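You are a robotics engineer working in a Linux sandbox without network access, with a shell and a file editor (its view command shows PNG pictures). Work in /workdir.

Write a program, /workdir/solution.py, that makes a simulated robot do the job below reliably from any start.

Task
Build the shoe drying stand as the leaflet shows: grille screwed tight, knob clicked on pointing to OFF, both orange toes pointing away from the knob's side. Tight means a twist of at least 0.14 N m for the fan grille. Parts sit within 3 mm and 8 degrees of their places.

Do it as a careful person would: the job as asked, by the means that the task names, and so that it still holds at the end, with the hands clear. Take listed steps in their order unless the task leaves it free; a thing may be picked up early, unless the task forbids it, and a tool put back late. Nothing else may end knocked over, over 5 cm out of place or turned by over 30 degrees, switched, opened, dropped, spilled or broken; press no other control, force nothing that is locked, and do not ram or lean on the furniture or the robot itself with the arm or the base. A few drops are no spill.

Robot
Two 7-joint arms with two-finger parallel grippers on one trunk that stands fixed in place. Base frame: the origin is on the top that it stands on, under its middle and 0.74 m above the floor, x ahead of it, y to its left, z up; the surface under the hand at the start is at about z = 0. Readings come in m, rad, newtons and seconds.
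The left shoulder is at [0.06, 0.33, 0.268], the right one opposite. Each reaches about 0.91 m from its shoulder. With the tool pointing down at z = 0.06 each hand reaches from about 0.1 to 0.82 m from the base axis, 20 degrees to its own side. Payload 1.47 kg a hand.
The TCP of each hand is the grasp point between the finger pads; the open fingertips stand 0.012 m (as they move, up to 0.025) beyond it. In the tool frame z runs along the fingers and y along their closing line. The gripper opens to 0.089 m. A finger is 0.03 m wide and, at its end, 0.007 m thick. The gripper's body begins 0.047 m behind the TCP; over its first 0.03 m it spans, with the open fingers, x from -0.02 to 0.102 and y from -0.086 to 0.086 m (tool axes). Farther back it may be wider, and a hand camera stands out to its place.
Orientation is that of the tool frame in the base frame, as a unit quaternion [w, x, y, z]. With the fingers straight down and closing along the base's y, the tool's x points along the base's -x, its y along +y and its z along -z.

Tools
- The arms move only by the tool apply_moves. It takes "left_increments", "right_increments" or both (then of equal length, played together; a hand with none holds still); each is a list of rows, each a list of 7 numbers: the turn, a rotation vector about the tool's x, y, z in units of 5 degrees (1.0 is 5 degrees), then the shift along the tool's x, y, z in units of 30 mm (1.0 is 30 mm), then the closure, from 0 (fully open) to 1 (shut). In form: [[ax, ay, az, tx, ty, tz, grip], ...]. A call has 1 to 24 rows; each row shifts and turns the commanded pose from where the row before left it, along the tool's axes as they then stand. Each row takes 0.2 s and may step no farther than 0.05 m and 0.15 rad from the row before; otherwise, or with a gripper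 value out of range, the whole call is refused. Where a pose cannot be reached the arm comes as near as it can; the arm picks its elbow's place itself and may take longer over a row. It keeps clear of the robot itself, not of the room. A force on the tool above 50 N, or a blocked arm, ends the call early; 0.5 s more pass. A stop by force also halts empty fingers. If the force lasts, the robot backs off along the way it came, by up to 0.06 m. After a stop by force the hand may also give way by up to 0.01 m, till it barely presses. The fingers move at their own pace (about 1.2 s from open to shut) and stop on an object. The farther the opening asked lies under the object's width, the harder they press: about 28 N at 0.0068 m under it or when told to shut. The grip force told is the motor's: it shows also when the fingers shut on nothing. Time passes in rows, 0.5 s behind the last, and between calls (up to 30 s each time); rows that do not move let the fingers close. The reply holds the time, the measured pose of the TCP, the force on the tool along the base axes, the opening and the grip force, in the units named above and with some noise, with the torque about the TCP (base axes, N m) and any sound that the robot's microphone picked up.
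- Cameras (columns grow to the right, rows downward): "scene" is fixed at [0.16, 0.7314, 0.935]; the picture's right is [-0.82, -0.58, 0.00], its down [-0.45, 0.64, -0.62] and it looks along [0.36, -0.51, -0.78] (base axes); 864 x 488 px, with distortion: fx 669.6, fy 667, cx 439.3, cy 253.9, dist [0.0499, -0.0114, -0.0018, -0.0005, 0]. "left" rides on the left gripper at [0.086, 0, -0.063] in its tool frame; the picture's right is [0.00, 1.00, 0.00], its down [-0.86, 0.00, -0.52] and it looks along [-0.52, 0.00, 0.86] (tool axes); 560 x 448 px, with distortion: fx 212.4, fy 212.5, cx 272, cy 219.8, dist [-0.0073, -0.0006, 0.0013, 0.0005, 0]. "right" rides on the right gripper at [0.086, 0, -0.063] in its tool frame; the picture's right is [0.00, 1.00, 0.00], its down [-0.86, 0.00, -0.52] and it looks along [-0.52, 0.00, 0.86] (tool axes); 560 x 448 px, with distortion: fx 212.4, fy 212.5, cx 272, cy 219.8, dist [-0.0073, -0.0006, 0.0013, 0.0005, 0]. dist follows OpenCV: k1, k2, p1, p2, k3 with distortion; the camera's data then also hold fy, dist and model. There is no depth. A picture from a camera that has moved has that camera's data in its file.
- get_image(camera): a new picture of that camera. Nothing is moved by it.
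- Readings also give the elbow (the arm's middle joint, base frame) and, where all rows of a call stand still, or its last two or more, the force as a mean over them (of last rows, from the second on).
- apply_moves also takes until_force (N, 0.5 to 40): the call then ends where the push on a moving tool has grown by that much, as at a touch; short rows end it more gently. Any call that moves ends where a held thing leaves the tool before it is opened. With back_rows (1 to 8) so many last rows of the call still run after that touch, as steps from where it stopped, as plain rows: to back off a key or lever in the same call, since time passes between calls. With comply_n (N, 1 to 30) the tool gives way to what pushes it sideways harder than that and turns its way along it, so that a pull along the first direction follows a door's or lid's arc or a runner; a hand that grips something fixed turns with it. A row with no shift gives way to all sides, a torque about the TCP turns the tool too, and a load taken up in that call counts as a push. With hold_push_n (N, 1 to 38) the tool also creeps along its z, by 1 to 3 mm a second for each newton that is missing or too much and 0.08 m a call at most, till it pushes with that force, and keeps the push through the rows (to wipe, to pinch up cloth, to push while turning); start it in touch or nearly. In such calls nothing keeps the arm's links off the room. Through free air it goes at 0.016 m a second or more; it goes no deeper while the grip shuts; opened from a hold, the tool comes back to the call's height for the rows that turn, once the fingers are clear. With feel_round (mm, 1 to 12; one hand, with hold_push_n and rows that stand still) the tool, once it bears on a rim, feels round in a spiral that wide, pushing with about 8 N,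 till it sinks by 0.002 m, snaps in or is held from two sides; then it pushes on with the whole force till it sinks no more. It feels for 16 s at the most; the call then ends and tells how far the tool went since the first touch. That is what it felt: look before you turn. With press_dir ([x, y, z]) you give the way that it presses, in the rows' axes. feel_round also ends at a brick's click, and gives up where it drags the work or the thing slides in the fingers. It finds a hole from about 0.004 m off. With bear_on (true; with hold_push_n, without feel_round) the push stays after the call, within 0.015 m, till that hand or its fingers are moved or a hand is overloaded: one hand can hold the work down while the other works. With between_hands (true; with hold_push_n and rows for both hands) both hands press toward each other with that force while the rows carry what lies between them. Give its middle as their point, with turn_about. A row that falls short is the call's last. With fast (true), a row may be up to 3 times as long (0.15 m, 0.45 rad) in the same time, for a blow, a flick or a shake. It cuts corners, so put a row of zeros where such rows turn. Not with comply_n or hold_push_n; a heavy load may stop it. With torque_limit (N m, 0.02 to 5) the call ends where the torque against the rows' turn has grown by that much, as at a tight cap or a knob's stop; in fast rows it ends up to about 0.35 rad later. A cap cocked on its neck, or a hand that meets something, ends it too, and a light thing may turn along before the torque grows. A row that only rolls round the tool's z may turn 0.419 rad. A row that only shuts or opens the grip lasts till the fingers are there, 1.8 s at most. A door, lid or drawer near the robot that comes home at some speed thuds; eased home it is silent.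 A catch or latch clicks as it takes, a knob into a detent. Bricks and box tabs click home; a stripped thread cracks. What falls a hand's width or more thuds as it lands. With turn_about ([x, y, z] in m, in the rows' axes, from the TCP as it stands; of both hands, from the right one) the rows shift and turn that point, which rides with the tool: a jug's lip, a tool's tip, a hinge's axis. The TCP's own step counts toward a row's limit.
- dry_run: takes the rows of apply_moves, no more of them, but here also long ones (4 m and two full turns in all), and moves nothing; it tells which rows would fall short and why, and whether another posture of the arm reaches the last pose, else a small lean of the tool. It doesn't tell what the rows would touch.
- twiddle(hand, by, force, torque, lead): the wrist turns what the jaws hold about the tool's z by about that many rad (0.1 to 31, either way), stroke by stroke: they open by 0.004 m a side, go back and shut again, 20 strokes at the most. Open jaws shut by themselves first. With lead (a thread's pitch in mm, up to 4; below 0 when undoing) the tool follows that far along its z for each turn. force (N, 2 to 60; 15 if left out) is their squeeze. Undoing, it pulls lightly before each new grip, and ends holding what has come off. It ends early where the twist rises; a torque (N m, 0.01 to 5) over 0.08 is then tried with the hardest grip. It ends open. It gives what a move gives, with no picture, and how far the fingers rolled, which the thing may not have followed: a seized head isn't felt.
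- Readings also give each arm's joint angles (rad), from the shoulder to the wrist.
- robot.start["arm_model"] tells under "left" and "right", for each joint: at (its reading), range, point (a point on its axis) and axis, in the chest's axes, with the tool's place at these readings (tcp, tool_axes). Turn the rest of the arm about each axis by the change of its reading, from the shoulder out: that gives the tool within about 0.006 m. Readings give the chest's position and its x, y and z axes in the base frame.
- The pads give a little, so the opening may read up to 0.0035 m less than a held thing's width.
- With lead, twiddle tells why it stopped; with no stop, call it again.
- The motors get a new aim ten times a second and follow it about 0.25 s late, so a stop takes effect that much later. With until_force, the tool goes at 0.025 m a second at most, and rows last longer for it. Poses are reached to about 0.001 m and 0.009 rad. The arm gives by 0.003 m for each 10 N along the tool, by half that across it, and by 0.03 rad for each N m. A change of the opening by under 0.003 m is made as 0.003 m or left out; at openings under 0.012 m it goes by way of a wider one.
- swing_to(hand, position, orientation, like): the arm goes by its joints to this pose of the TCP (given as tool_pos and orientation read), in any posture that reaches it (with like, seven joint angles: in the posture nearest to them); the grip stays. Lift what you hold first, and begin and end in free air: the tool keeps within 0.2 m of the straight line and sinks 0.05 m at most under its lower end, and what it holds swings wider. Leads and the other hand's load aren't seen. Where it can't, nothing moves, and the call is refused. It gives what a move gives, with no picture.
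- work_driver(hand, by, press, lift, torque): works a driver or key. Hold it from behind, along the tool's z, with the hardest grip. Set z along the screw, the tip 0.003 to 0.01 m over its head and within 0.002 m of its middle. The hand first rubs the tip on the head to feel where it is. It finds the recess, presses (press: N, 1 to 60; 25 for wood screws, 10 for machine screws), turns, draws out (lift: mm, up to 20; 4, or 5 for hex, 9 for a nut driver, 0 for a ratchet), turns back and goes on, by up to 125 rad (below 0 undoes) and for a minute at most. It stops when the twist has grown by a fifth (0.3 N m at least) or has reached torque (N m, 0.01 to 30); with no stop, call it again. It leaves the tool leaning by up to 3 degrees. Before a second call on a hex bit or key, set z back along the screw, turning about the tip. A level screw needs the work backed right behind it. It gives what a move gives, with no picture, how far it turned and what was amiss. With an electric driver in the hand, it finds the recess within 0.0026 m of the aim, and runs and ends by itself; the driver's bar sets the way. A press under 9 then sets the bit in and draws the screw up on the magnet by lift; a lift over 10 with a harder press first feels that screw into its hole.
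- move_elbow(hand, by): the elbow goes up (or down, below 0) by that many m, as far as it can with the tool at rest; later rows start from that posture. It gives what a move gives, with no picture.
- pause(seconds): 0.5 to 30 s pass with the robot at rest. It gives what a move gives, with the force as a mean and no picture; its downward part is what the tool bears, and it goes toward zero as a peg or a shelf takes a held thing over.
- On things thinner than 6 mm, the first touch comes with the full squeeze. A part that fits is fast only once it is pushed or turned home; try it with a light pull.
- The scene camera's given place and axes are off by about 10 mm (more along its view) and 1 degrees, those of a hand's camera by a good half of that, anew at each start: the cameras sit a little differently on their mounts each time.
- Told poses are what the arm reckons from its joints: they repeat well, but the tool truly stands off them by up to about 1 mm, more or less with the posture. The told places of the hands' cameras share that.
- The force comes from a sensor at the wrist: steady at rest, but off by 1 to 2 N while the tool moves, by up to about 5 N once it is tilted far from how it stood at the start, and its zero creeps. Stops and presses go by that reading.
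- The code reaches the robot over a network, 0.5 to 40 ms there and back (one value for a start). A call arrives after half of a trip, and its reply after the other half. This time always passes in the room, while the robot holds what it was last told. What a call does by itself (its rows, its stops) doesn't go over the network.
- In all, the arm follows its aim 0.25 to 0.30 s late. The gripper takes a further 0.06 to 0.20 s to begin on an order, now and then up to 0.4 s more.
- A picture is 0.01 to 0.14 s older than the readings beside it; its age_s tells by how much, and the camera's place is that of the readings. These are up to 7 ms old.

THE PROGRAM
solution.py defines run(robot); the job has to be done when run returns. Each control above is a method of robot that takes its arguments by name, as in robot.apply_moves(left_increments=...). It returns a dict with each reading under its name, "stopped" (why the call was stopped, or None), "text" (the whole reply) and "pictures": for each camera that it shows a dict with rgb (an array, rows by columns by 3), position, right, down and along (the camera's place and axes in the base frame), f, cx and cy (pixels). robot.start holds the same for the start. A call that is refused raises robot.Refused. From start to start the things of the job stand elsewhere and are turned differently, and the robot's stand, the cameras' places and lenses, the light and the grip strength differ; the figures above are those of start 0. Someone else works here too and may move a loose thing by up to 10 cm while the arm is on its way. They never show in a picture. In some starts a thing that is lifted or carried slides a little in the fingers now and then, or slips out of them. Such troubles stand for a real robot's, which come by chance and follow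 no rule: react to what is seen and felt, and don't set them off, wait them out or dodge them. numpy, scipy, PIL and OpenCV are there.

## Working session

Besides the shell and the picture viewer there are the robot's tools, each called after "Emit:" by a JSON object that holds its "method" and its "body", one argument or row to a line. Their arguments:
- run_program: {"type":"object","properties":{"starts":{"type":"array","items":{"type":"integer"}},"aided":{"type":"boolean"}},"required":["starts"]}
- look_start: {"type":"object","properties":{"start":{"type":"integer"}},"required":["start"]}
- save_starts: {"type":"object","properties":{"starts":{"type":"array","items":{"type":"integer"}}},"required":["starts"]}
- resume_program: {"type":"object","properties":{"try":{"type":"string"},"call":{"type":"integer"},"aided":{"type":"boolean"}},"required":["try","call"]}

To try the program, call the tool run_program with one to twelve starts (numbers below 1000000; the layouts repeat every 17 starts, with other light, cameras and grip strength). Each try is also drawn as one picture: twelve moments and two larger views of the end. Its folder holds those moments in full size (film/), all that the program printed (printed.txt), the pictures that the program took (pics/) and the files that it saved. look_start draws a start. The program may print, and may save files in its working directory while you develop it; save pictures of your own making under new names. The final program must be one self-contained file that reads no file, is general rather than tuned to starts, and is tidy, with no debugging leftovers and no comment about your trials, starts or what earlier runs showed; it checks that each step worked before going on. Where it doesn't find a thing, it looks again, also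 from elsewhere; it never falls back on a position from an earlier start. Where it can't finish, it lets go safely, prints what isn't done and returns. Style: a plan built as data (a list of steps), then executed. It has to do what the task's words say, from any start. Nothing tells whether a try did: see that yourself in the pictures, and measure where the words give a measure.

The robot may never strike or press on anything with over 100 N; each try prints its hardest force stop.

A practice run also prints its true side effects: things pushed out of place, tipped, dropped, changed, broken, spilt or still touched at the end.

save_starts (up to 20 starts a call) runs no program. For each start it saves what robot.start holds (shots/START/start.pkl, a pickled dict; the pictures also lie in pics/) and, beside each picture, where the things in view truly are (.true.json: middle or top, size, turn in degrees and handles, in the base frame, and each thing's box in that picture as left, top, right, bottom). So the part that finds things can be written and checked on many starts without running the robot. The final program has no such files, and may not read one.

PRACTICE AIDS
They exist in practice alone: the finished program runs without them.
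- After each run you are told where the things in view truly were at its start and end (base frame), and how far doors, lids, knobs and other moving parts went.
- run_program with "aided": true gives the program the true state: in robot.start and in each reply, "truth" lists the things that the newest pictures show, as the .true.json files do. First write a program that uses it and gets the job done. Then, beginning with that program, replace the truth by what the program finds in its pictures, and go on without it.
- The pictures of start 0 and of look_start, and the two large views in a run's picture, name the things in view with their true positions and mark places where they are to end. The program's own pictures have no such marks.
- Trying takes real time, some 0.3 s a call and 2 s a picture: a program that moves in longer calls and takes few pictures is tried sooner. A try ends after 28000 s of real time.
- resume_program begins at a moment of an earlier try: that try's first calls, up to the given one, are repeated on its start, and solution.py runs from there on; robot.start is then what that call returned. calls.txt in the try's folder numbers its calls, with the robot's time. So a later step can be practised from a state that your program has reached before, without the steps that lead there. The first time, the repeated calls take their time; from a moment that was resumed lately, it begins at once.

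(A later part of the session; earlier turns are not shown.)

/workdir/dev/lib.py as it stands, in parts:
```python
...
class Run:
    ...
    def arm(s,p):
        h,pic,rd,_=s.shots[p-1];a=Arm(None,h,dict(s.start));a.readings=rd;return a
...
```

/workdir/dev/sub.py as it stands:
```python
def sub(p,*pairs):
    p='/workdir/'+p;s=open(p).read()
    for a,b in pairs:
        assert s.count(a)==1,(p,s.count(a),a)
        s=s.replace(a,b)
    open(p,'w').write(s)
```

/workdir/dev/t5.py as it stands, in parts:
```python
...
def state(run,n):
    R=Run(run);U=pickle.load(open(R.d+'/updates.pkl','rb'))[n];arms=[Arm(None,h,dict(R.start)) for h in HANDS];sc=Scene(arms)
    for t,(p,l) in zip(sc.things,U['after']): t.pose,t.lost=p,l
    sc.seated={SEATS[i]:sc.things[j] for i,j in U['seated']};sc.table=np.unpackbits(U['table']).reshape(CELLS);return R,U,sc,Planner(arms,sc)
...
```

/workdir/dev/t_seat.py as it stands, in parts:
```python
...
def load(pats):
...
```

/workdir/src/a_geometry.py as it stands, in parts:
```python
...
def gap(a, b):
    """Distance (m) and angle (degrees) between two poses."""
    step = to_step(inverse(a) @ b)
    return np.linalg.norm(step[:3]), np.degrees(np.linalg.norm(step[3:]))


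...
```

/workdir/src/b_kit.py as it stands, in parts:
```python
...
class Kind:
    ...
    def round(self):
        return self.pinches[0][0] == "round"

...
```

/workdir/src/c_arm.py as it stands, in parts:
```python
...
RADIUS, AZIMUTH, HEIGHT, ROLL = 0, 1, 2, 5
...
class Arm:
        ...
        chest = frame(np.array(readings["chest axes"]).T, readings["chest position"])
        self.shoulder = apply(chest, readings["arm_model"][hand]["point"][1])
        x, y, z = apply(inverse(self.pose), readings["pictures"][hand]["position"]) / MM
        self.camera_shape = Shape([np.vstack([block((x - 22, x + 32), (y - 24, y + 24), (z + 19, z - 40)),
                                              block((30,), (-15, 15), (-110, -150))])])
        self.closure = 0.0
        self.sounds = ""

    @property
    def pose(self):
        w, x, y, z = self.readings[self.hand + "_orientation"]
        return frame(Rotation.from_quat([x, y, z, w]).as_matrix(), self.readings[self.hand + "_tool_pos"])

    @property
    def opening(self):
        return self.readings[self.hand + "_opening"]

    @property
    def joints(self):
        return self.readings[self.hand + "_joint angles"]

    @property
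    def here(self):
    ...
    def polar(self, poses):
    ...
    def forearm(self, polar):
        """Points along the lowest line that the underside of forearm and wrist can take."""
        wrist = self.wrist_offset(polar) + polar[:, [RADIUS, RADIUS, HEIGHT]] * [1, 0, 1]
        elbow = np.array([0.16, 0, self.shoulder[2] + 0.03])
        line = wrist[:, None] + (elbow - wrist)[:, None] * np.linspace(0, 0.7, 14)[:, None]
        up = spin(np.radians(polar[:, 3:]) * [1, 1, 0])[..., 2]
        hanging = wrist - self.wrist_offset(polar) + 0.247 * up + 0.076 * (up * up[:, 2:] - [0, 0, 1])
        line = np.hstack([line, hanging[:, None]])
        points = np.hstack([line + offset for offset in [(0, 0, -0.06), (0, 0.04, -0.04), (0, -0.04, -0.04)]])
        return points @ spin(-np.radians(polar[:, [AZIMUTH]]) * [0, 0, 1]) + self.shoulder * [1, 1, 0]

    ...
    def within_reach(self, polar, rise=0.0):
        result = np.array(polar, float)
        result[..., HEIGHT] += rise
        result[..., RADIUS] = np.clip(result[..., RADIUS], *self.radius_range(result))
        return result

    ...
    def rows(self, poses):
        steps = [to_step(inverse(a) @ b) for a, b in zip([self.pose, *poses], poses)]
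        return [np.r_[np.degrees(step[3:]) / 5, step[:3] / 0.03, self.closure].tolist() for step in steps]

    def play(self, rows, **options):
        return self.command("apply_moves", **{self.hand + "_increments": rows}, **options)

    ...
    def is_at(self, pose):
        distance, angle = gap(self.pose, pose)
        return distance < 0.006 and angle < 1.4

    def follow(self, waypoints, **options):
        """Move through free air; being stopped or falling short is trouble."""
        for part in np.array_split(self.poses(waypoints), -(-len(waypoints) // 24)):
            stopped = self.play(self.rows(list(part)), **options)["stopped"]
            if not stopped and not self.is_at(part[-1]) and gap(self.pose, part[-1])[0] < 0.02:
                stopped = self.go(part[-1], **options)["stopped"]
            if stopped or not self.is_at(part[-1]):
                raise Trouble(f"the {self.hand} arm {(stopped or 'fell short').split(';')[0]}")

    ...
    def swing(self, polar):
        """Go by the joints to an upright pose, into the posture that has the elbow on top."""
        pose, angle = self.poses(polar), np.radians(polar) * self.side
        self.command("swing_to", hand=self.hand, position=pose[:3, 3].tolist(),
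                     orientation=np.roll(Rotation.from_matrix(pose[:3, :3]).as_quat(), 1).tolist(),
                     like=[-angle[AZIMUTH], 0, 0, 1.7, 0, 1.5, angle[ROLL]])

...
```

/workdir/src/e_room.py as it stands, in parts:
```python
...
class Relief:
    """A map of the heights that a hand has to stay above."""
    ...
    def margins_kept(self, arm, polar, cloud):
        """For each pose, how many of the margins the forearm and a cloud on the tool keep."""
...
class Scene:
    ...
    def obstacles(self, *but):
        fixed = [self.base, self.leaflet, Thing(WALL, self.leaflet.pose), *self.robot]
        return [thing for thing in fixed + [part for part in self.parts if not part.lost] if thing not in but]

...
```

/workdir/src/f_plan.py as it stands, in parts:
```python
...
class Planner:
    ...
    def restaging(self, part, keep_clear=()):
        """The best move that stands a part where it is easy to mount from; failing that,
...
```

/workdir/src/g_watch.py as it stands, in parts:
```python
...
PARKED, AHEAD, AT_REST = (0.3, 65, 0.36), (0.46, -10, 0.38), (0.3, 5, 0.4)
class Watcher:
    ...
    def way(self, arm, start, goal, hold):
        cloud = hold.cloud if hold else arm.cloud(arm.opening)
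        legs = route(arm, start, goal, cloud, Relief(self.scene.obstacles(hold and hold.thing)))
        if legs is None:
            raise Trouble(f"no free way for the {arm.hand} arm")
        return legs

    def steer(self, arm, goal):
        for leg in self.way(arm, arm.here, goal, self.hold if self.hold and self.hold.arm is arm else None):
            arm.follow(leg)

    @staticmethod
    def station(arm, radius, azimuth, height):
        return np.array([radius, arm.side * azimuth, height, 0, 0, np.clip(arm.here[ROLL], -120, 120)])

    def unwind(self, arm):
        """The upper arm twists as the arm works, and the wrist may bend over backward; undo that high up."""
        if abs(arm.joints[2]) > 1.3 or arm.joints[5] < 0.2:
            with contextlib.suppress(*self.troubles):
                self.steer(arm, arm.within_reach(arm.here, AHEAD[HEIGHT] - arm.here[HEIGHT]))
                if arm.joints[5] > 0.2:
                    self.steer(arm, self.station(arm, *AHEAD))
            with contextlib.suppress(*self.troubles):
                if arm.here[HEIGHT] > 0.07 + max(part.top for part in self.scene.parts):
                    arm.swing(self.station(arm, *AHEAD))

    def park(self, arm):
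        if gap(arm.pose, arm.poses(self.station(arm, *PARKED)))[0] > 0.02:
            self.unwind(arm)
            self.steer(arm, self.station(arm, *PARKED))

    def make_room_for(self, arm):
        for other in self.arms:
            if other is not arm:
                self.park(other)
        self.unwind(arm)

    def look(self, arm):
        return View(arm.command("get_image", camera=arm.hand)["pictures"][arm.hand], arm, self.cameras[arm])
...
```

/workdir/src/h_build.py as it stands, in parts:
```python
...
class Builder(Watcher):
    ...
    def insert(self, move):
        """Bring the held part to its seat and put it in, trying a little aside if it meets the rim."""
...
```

```bash
cd /workdir && grep -n -B12 -A12 -m1 "TROUBLE.*blocked" runs/026_start13/trace.txt | cut -c1-220
```

```text
121-!!! TROUBLE #463 p91 injected
122-LOOK AT [ 0.61 -0.25  0.23]
123-   U2 found short duct in base [0.023 0.237 0.017] tilt 90 sup 0.59 err=[1.5 1.2 0.1] yaw=0.5 tilt=90
124-TAKE #473 t=773.8 short duct right [ 0.59 54.67  0.06 -0.   -0.    6.82] cost 0.0
125-    held p97 w=0.034 err=[ 0.5 -0.5 -0.1] yaw=0.1 tilt=0 grip [ 0.3  0.3 57.1]
126-  INSERT short duct [  0.63  24.22   0.19  -0.06   0.1  -30.4 ] home z=0.1891
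127-    regauge p98 sup=0.63  err=[ 0.2 -0.5  0.4] yaw=-0.2 tilt=0
128-    #490 r {'hold_push_n': 14, 'comply_n': 2} z=0.1893 F=[-1.1, 0.2, 13.8] M=[0.01, 0.09, 0.04] w=0.034
129-    gauge short duct p99 0.3 sup=0.81 err=[0.7 0.1 0.2] yaw=0.3 tilt=0
130-TAKE #494 t=830.7 short duct right [  0.81  19.53   0.03   8.75 -28.69  16.96] cost 0.7
131-    #501 r {'until_force': 6} z=0.0449 F=[0.8, 0.1, 0.2] M=[-0.04, 0.11, 0.03] w=0.0488 the right wrist leant on something, up to 22 N
132-    #502 r {'until_force': 6} z=0.0453 F=[1.0, 0.5, 0.2] M=[-0.08, 0.12, 0.01] w=0.0488 the right wrist leant on something, up to 43 N the arm was blocked (hand on something outside)
133:!!! TROUBLE #502 p100 the right arm stopped in row 1 (right hand): the arm was blocked (hand on something outside)
134-LOOK AT [ 0.83 -0.05  0.02]
135-    #503 r {} z=0.1972 F=[1.2, 0.8, -0.6] M=[-0.09, 0.11, 0.0] w=0.0488 the right wrist leant on something, up to 5 N
136-   U3 found short duct in base [0.025 0.236 0.017] tilt 90 sup 0.63 err=[0.4 0.5 0.1] yaw=0.7 tilt=90
137-TAKE #514 t=859.0 short duct right [  0.8   19.42   0.03  14.85 -47.75  17.27] cost 6.1
138-    #521 r {'until_force': 6} z=0.0542 F=[0.3, 0.1, 0.1] M=[-0.04, 0.03, 0.01] w=0.0488 the right forearm leant on something, up to 33 N
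139-!!! TROUBLE #521 p105 the right arm fell short
140-LOOK AT [ 0.83 -0.05  0.02]
141-    #522 r {} z=0.3588 F=[0.8, 0.2, -0.4] M=[-0.01, 0.03, 0.04] w=0.0488 the right forearm leant on something, up to 33 N
142-!!! TROUBLE #522 p105 the right arm fell short
143-  SWING right [0.349, 0.709, -0.101, 1.042, 0.578, 0.625, -0.684]
144-     -> [0.232, -0.056, -0.058, 1.667, -0.003, 1.524, -0.312] [ 0.46  9.9   0.38  0.03 -0.46 18.12]
145-   U4 found short duct in base [0.027 0.239 0.017] tilt 90 sup 0.66 err=[-0.1  0.8  0.1] yaw=0.1 tilt=90
```

```bash
cd /workdir && cat > dev/joints.py <<'EOF'
import pickle,sys,numpy as np
st,L=pickle.load(open(f'runs/{sys.argv[1]}/rec.pkl','rb'));h=sys.argv[2]
if len(sys.argv)>5: print(st['arm_model'][h]['range'])
for i,(n,kw,r) in enumerate(L,1):
    if int(sys.argv[3])<=i<=int(sys.argv[4]) and (h+'_increments' in kw or kw.get('hand')==h) and isinstance(r,dict):
        if n=='dry_run': print(i,'dry',r['text'][:200].replace('\n',' '));continue
        x=[l for l in r['text'].split('\n') if 'reach' in l or 'leant' in l]
        print(i,n[:5],len(kw.get(h+'_increments',[])),r[h+'_tool_pos'],r[h+'_joint angles'],r[h+'_elbow'],x[0][:400] if x else '')
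EOF
python dev/joints.py 026_start16 right 330 391 r | cut -c1-520; python dev/joints.py 026_start13 right 495 503 | cut -c1-200;  python dev/joints.py 026_start13 right 518 522 | cut -c1-200
```

```text
[[-3.05433, 3.05433], [-2.02458, 2.05949], [-3.05433, 3.05433], [-0.05236, 3.15905], [-3.05433, 3.05433], [-1.65806, 3.10669], [-3.05433, 3.05433]]
331 dry every row is in reach
332 dry every row is in reach
333 apply 18 [0.5567, -0.2215, 0.3596] [1.222, 0.255, -1.175, 1.517, 0.23, 1.529, 0.489] [0.137, -0.2591, 0.547] 
334 apply 6 [0.5552, -0.2216, 0.1438] [1.187, 0.414, -1.063, 2.007, 0.442, 0.969, 0.351] [0.1549, -0.216, 0.526] 
335 apply 1 [0.5561, -0.2208, 0.1439] [1.185, 0.415, -1.061, 2.004, 0.443, 0.97, 0.351] [0.1559, -0.2159, 0.5261] 
337 apply 7 [0.555, -0.2203, 0.0825] [1.089, 0.517, -0.934, 2.053, 0.564, 0.845, 0.274] [0.1772, -0.197, 0.507] 
338 apply 1 [0.5549, -0.2202, 0.0828] [1.087, 0.52, -0.935, 2.049, 0.56, 0.852, 0.279] [0.1772, -0.197, 0.507] 
340 apply 2 [0.5548, -0.2201, 0.1033] [1.115, 0.478, -0.97, 2.039, 0.511, 0.888, 0.311] [0.17, -0.204, 0.515] 
341 apply 3 [0.5554, -0.22, 0.2007] [1.244, 0.319, -1.127, 1.929, 0.323, 1.096, 0.433] [0.1411, -0.2381, 0.5391] 
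342 apply 5 [0.5385, -0.0466, 0.2002] [1.299, 0.463, -0.918, 1.712, 0.398, 1.166, 0.251] [0.1428, -0.1879, 0.5161] 
343 apply 1 [0.5383, -0.0463, 0.1762] [1.279, 0.489, -0.89, 1.742, 0.419, 1.121, 0.227] [0.147, -0.1821, 0.511] 
345 apply 2 [0.5381, -0.0444, 0.163] [1.278, 0.501, -0.878, 1.765, 0.435, 1.082, 0.227] [0.1479, -0.1791, 0.5093] 
346 apply 1 [0.5386, -0.0455, 0.1548] [1.269, 0.511, -0.867, 1.775, 0.445, 1.063, 0.218] [0.1501, -0.177, 0.507] 
347 apply 11 [0.5384, -0.0452, 0.1349] [1.251, 0.539, -0.841, 1.791, 0.464, 1.028, 0.201] [0.154, -0.1711, 0.5011] 
348 apply 7 [0.5382, -0.045, 0.1348] [1.255, 0.538, -0.841, 1.794, 0.459, 1.025, 0.208] [0.1531, -0.1709, 0.5018] 
349 apply 5 [0.5371, -0.045, 0.1347] [1.255, 0.536, -0.84, 1.796, 0.456, 1.025, 0.211] [0.1531, -0.1709, 0.5018] 
350 apply 1 [0.536, -0.0456, 0.1334] [1.253, 0.539, -0.838, 1.792, 0.454, 1.031, 0.213] [0.1529, -0.1711, 0.5011] 
351 apply 4 [0.536, -0.0452, 0.1977] [1.271, 0.454, -0.874, 1.709, 0.367, 1.169, 0.267] [0.1448, -0.1901, 0.5169] 
353 apply 5 [0.5358, -0.0445, 0.3595] [1.178, 0.433, -0.894, 1.246, 0.321, 1.627, 0.316] [0.156, -0.2049, 0.52] 
354 apply 20 [0.1858, -0.6007, 0.3603] [0.161, -0.991, -0.698, 2.145, -0.585, 1.812, 1.22] [-0.155, -0.3993, 0.462] 
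379 dry every row is in reach
380 dry every row is in reach
381 apply 15 [0.6669, -0.4503, 0.3612] [2.552, -0.873, -1.916, 0.663, -0.873, 1.925, 0.035] [0.2839, -0.4201, 0.443] 
382 apply 6 [0.676, -0.4484, 0.145] [2.208, -1.026, -1.899, 1.37, -0.96, 1.401, 0.237] [0.254, -0.5091, 0.4052] 
383 apply 1 [0.676, -0.4483, 0.1449] [2.208, -1.026, -1.899, 1.37, -0.96, 1.401, 0.237] [0.254, -0.5091, 0.4052] 
385 apply 7 [0.6756, -0.4512, 0.0827] [2.211, -1.094, -1.967, 1.426, -1.03, 1.299, 0.304] [0.26, -0.517, 0.384] 
386 apply 1 [0.6755, -0.4511, 0.0825] [2.211, -1.094, -1.967, 1.428, -1.03, 1.297, 0.312] [0.2601, -0.5169, 0.3849] 
388 apply 2 [0.6761, -0.4515, 0.1033] [2.21, -1.07, -1.946, 1.41, -1.007, 1.332, 0.3] [0.2581, -0.5151, 0.392] 
389 apply 3 [0.6751, -0.4519, 0.1991] [2.232, -0.965, -1.868, 1.279, -0.916, 1.508, 0.243] [0.2531, -0.4959, 0.422] 
390 apply 13 [0.6412, -0.0151, 0.2023] [3.06, -1.215, -1.6, 0.997, -1.258, 1.74, 0.918] [0.3389, -0.3002, 0.3691] right hand out of reach, approached as far as the arm can: row 12 (row 12: joint 1 at its end (1 is at the shoulder); short by 0.006 m and 0.0 rad)
391 apply 2 [0.641, -0.0163, 0.2071] [3.06, -1.206, -1.6, 0.993, -1.253, 1.745, 0.913] [0.338, -0.2999, 0.371] right hand out of reach, approached as far as the arm can: row 1 (row 1: joint 1 at its end (1 is at the shoulder); short by 0.005 m and 0.0 rad)
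495 dry every row is in reach
496 dry every row is in reach
497 apply 8 [0.8174, -0.0603, 0.2522] [0.4, 0.998, -0.269, 0.667, 0.45, 1.025, -0.476] [0.318, -0.2359, 0.384] 
498 apply 5 [0.8203, -0.0605, 0.0868] [0.429, 1.101, -0.227, 0.953, 0.571, 0.648, -0.641] [0.3241, -0.2219, 0.3549] 
499 apply 1 [0.8203, -0.0606, 0.0867] [0.429, 1.101, -0.227, 0.953, 0.571, 0.648, -0.641] [0.3241, -0.2219, 0.3549] 
501 apply 6 [0.8248, -0.0593, 0.0449] [0.412, 1.189, -0.188, 0.92, 0.581, 0.569, -0.67] [0.3311, -0.222, 0.3289] the right wrist leant on something, up to 22 N
502 apply 1 [0.8246, -0.0591, 0.0453] [0.414, 1.189, -0.19, 0.916, 0.567, 0.572, -0.66] [0.3309, -0.222, 0.3302] the right wrist leant on something, up to 43 N
503 apply 4 [0.8245, -0.0596, 0.1972] [0.414, 1.0, -0.241, 0.829, 0.473, 0.845, -0.534] [0.3159, -0.2309, 0.3829] the right wrist leant on something, up to 5 N
518 apply 5 [0.8158, -0.0629, 0.0854] [0.171, 1.007, 0.298, 1.279, 0.89, 0.091, -1.274] [0.3279, -0.2682, 0.3818] 
519 apply 1 [0.8158, -0.0629, 0.0857] [0.173, 1.007, 0.297, 1.279, 0.89, 0.091, -1.272] [0.3279, -0.2682, 0.3818] 
521 apply 6 [0.8266, -0.0708, 0.0542] [0.136, 1.119, 0.374, 1.192, 0.939, 0.031, -1.415] [0.3402, -0.272, 0.3521] the right forearm leant on something, up to 33 N
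522 apply 9 [0.8257, -0.0626, 0.3588] [0.349, 0.709, -0.101, 1.042, 0.578, 0.625, -0.684] [0.2781, -0.2559, 0.4571] the right forearm leant on something, up to 33 N
```

```bash
cd /workdir && cat > dev/jstat.py <<'EOF'
import pickle,sys,glob,numpy as np
for d in sorted(sum([glob.glob(f'runs/{p}') for p in sys.argv[1:]],[])):
    try: st,L=pickle.load(open(d+'/rec.pkl','rb'))
    except Exception: continue
    out=[]
    for h in('left','right'):
        J=[(i,r[h+'_joint angles'],r[h+'_elbow'][2],r[h+'_grip_force']) for i,(n,k,r) in enumerate(L,1) if isinstance(r,dict) and h+'_elbow' in r]
        i,j,e,g=max(J,key=lambda x:abs(x[1][0]));i2,j2,e2,g2=min(J,key=lambda x:x[2])
        out.append(f"{h[0]} j1 {j[0]:+.2f} j2 {j[1]:+.2f} #{i} {'H' if g>10 else ' '} | elb {e2:.2f} {np.round(j2[:3],1)} #{i2}")
    print(d[5:].ljust(12),' || '.join(out), sum('leant' in r['text'] for n,k,r in L if isinstance(r,dict)))
EOF
python dev/jstat.py '021*' '024*' '026*'
```

```text
021_start11  l j1 -1.07 j2 -0.60 #159   | elb 0.39 [0.4 1.  0.7] #152 || r j1 +1.44 j2 -0.42 #1   | elb 0.38 [0.1 1.  0. ] #119 0
021_start12  l j1 -2.77 j2 +1.13 #142   | elb 0.36 [-0.4  1.1  0.7] #129 || r j1 -1.57 j2 -0.62 #509   | elb 0.41 [-0.1  0.9  0.2] #65 0
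021_start13  l j1 +1.36 j2 -0.39 #4   | elb 0.34 [0.2 1.2 0.2] #139 || r j1 +1.12 j2 -0.31 #22   | elb 0.24 [ 0.6  1.6 -1. ] #181 0
021_start14  l j1 -2.60 j2 -0.96 #376 H | elb 0.39 [-2.5 -1.   2.3] #342 || r j1 +2.39 j2 -0.59 #549 H | elb 0.31 [0.  1.3 0.5] #156 0
021_start15  l j1 -1.34 j2 -0.30 #279   | elb 0.42 [0.4 0.9 0.7] #56 || r j1 +1.44 j2 -0.41 #1   | elb 0.38 [-0.2  1.   0.6] #100 0
021_start16  l j1 -1.80 j2 -0.73 #66   | elb 0.35 [-0.2  1.1  0.5] #570 || r j1 +3.06 j2 -0.85 #317   | elb 0.29 [0.4 1.3 0. ] #196 0
021_start5   l j1 -1.66 j2 -0.75 #251   | elb 0.38 [-0.7 -1.2  1.2] #231 || r j1 +1.45 j2 -0.35 #1   | elb 0.36 [-0.   1.1 -0.1] #330 0
021_start9   l j1 -2.00 j2 -0.62 #206   | elb 0.43 [ 0.9  0.8 -0.1] #400 || r j1 +1.65 j2 +0.46 #424   | elb 0.39 [0.4 1.  0.1] #44 0
024_start0   l j1 -1.31 j2 +0.95 #66   | elb 0.37 [-0.9  1.3  2.2] #74 || r j1 +1.45 j2 -0.33 #1   | elb 0.46 [-0.  -1.   0.6] #240 0
024_start10  l j1 +1.81 j2 +0.88 #644   | elb 0.42 [ 0.   0.9 -0.2] #550 || r j1 +3.06 j2 -0.97 #493   | elb 0.30 [-0.8  1.4  1.1] #290 0
024_start3   l j1 +2.05 j2 -0.68 #947   | elb 0.45 [ 0.7 -1.1  0.6] #898 || r j1 +1.44 j2 -0.39 #1   | elb 0.43 [0.6 0.8 0.4] #938 0
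024_start5   l j1 +3.06 j2 -1.03 #442   | elb 0.22 [-0.1 -1.6  2.1] #206 || r j1 +1.45 j2 -0.35 #1   | elb 0.36 [-0.   1.1 -0.1] #511 0
024_start8   l j1 +3.06 j2 -0.93 #503   | elb 0.35 [-0.1  1.2  0.5] #104 || r j1 +1.63 j2 -0.24 #630   | elb 0.34 [ 0.2  1.2 -0.6] #566 0
024_start9   l j1 -2.02 j2 -0.59 #244   | elb 0.42 [0.4 0.9 0.8] #326 || r j1 +3.01 j2 -0.52 #522   | elb 0.39 [0.4 1.  0.1] #44 0
026_start11  l j1 -2.05 j2 -0.43 #124   | elb 0.35 [0.3 1.2 0.8] #201 || r j1 +2.46 j2 -1.55 #415 H | elb 0.25 [ 2.5 -1.6 -2. ] #416 0
026_start12  l j1 -2.76 j2 +1.14 #142   | elb 0.36 [-0.4  1.1  0.7] #128 || r j1 +1.46 j2 -0.41 #22   | elb 0.41 [-0.1  0.9  0.2] #65 0
026_start13  l j1 +1.35 j2 -0.39 #4   | elb 0.34 [0.2 1.2 0.2] #102 || r j1 +1.29 j2 +0.89 #179   | elb 0.27 [ 0.4  1.4 -0.5] #166 5
026_start14  l j1 +1.49 j2 +0.96 #590 H | elb 0.37 [ 1.4  1.1 -0.8] #593 || r j1 -1.91 j2 -0.72 #585   | elb 0.30 [0.  1.3 0.5] #133 0
026_start15  l j1 -1.35 j2 -0.28 #459   | elb 0.42 [0.4 0.9 0.8] #318 || r j1 +2.78 j2 +1.22 #376   | elb 0.38 [ 0.2  1.  -0. ] #240 0
026_start16  l j1 -1.78 j2 -0.76 #69   | elb 0.38 [ 0.1  1.  -0.1] #140 || r j1 +3.07 j2 -1.12 #405 H | elb 0.29 [ 0.5  1.3 -0.4] #161 0
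```

```bash
cd /workdir && python - <<'EOF'
import sys;sys.path.insert(0,'dev')
from sub import sub
sub('src/g_watch.py',('''    def steer(self, arm, goal):
        for leg in self.way(arm, arm.here, goal, self.hold if self.hold and self.hold.arm is arm else None):
            arm.follow(leg)
''','''    def steer(self, arm, goal, may_unwind=True):
        """Go to a polar pose. If the shoulder comes to its end on the way, go back, unwind and set out anew."""
        for leg in self.way(arm, arm.here, goal, self.hold if self.hold and self.hold.arm is arm else None):
            start = arm.here
            try:
                arm.follow(leg)
            except Trouble as trouble:
                if not (may_unwind and abs(arm.joints[0]) > 3 and "fell short" in str(trouble)):
                    raise
                arm.follow(arm.leg(arm.here, start))
                self.unwind(arm)
                return self.steer(arm, goal, may_unwind=False)
'''),('''        if abs(arm.joints[2]) > 1.3 or arm.joints[5] < 0.2:
            with contextlib.suppress(*self.troubles):
                self.steer(arm, arm.within_reach(arm.here, AHEAD[HEIGHT] - arm.here[HEIGHT]))
                if arm.joints[5] > 0.2:
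                    self.steer(arm, self.station(arm, *AHEAD))
            with contextlib.suppress(*self.troubles):
                if arm.here[HEIGHT] > 0.07 + max(part.top for part in self.scene.parts):
                    arm.swing(self.station(arm, *AHEAD))
''','''        with contextlib.suppress(*self.troubles):
            self.steer(arm, arm.within_reach(arm.here, AHEAD[HEIGHT] - arm.here[HEIGHT]), may_unwind=False)
            if arm.joints[5] > 0.2:
                self.steer(arm, self.station(arm, *AHEAD), may_unwind=False)
        tallest = max(part.top for part in self.scene.parts if not (self.hold and self.hold.thing is part))
        with contextlib.suppress(*self.troubles):
            if arm.here[HEIGHT] > tallest + (0.125 if self.hold else 0.07):
                arm.swing(self.station(arm, *AHEAD))
'''),('''            self.unwind(arm)
            self.steer(arm, self.station(arm, *PARKED))
''','''            if arm.wound_up:
                self.unwind(arm)
            self.steer(arm, self.station(arm, *PARKED))
'''),('''                self.park(other)
        self.unwind(arm)
''','''                self.park(other)
        if arm.wound_up:
            self.unwind(arm)
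'''),('''"""The upper arm twists as the arm works, and the wrist may bend over backward; undo that high up."""''','''"""Go up high, and there swing into the plain posture."""'''))
sub('src/c_arm.py',('''    @property
    def here(self):''','''    @property
    def wound_up(self):
        """Whether the work has twisted the upper arm far, or bent the wrist over backward."""
        return abs(self.joints[0]) > 2.2 or abs(self.joints[2]) > 1.3 or self.joints[5] < 0.2

    @property
    def here(self):'''),
('''        points = np.hstack([line + offset for offset in [(0, 0, -0.06), (0, 0.04, -0.04), (0, -0.04, -0.04)]])
''','''        girth = [(0, -0.06), (0.04, -0.045), (-0.04, -0.045), (0.085, -0.015), (-0.085, -0.015)]
        points = np.hstack([line + (0, across, down) for across, down in girth])
'''),
('''            stopped = self.play(self.rows(list(part)), **options)["stopped"]
            if not stopped and not self.is_at(part[-1]) and gap(self.pose, part[-1])[0] < 0.02:
''','''            reply = self.play(self.rows(list(part)), **options)
            stopped = reply["stopped"]
            if not (stopped or "leant" in reply["text"] or self.is_at(part[-1])) and gap(self.pose, part[-1])[0] < 0.02:
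'''))
EOF
ls runs/026_start13; cat > dev/t10.py <<'EOF'
exec(open('/workdir/dev/t5.py').read().split("if __name__")[0])
R,U,sc,P=state('026_start13',3);part=[t for t in sc.loose if not t.upright][0];arm=P.arms[1];relief=Relief(sc.obstacles(part))
print(relief.margins_kept(arm,np.array([[0.81,19.53,0.03,8.75,-28.69,16.96],[0.8,19.42,0.03,14.85,-47.75,17.27]]),np.zeros((1,3))))
m=P.restaging(part);print(m and (m.hold.arm.hand,m.hold.arm.polar(m.hold.tool),m.hold.cost))
EOF
python dev/t10.py; sed -n 146,152p runs/026_start13/trace.txt | cut -c1-150
```

```text
calls.txt
cams.pkl
film.png
printed.txt
rec.pkl
solution.py
trace.txt
updates.pkl
[0 1]
('right', array([  0.8 ,  19.42,   0.03,  14.85, -47.75,  17.27]), np.float64(4.578627792705678))
TAKE #535 t=907.3 short duct right [  0.8   19.15   0.03  15.38 -47.57  17.92] cost 6.8
    held p110 w=0.034 err=[-0.5 -0.2  0.1] yaw=0.4 tilt=90 grip [21.9  0.  52.2]
  SETDOWN [  0.45  44.64   0.05 -10.6   38.57  15.36]
    regauge p111 sup=0.27  err=[-0.2 -0.2  0.9] yaw=-0.1 tilt=0
    #550 r {'until_force': 3} z=0.0545 F=[1.1, -0.2, 0.9] M=[0.0, 0.1, -0.1] w=0.034 force
LOOK AT [ 0.37 -0.03  0.04]
   U5 found short duct in base [ 0.045 -0.22   0.036] tilt 0 sup 0.66 err=[ 0.3  0.7 -0.1] yaw=0.2 tilt=0
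```

```bash
cd /workdir && ls && ls src dev runs | head -120 && wc -l src/*.py && cat dev/build.sh
```

```text
dev
pics
runs
shots
solution.py
src
start0
dev:
ba.py
build.sh
cal0.npy
calls.py
data.py
dims.py
ex_base.py
ex_survey.py
inject.py
joints.py
jstat.py
layouts.py
lib.py
mkroom.py
models.py
mont.py
o.png
offs.py
offs2.py
p3.txt
par.json
ref.pkl
replay.py
room.pkl
rum.sh
showfit.py
src_021
stats.py
sub.py
t.py
t10.py
t2.py
t3.py
t4.py
t5.py
t6.py
t7.py
t8.py
t9.py
t_base3.py
t_base4.py
t_below.py
t_cal.py
t_cls.py
t_col.py
t_duct.py
t_duct2.py
t_duct3.py
t_find.py
t_held.py
t_knob.py
t_knob2.py
t_one.py
t_parts.py
t_parts3.py
t_plan.py
t_rum.py
t_seat.py
t_seat2.py
t_seed.py
t_state.py
t_topple.py
tail.py
tr.sh
truth.py
u.py

runs:
003_start0
004_start0
005_start0
006_start0
007_start0
008_start0
009_start0
010_start17
010_start24
010_start28
011_start18
011_start19
011_start20
011_start21
011_start22
011_start23
011_start25
012_start26
012_start27
012_start29
012_start30
012_start31
012_start32
012_start33
013_start0
014_start0
015_start0
016_start1
016_start2
016_start3
016_start4
017_start1
018_start1
018_start2
018_start3
018_start5
018_start6
018_start7
019_start1
019_start10
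019_start2
019_start3
019_start8
019_start9
020_start11
020_start12
020_start13
020_start14
021_start11
021_start12
021_start13
   203 src/a_geometry.py
   199 src/b_kit.py
   179 src/c_arm.py
   355 src/d_sight.py
   104 src/e_room.py
   114 src/e_rummage.py
   322 src/f_plan.py
   252 src/g_watch.py
   450 src/h_build.py
  2178 total
#!/bin/bash
# build.sh | build.sh final | build.sh inject "DROPS=3;CHANCE=.4;NEAR=(-.05,.05);KINDS=None;SEED=0"
cd /workdir
if [ "$1" = final ]; then cat src/*.py > solution.py
elif [ "$1" = inject ]; then (cat src/*.py dev/tail.py; echo "$2"; cat dev/inject.py) > solution.py
else cat src/*.py dev/tail.py $1 > solution.py; fi
python -m py_compile solution.py && rm -rf __pycache__ && wc -l solution.py
```

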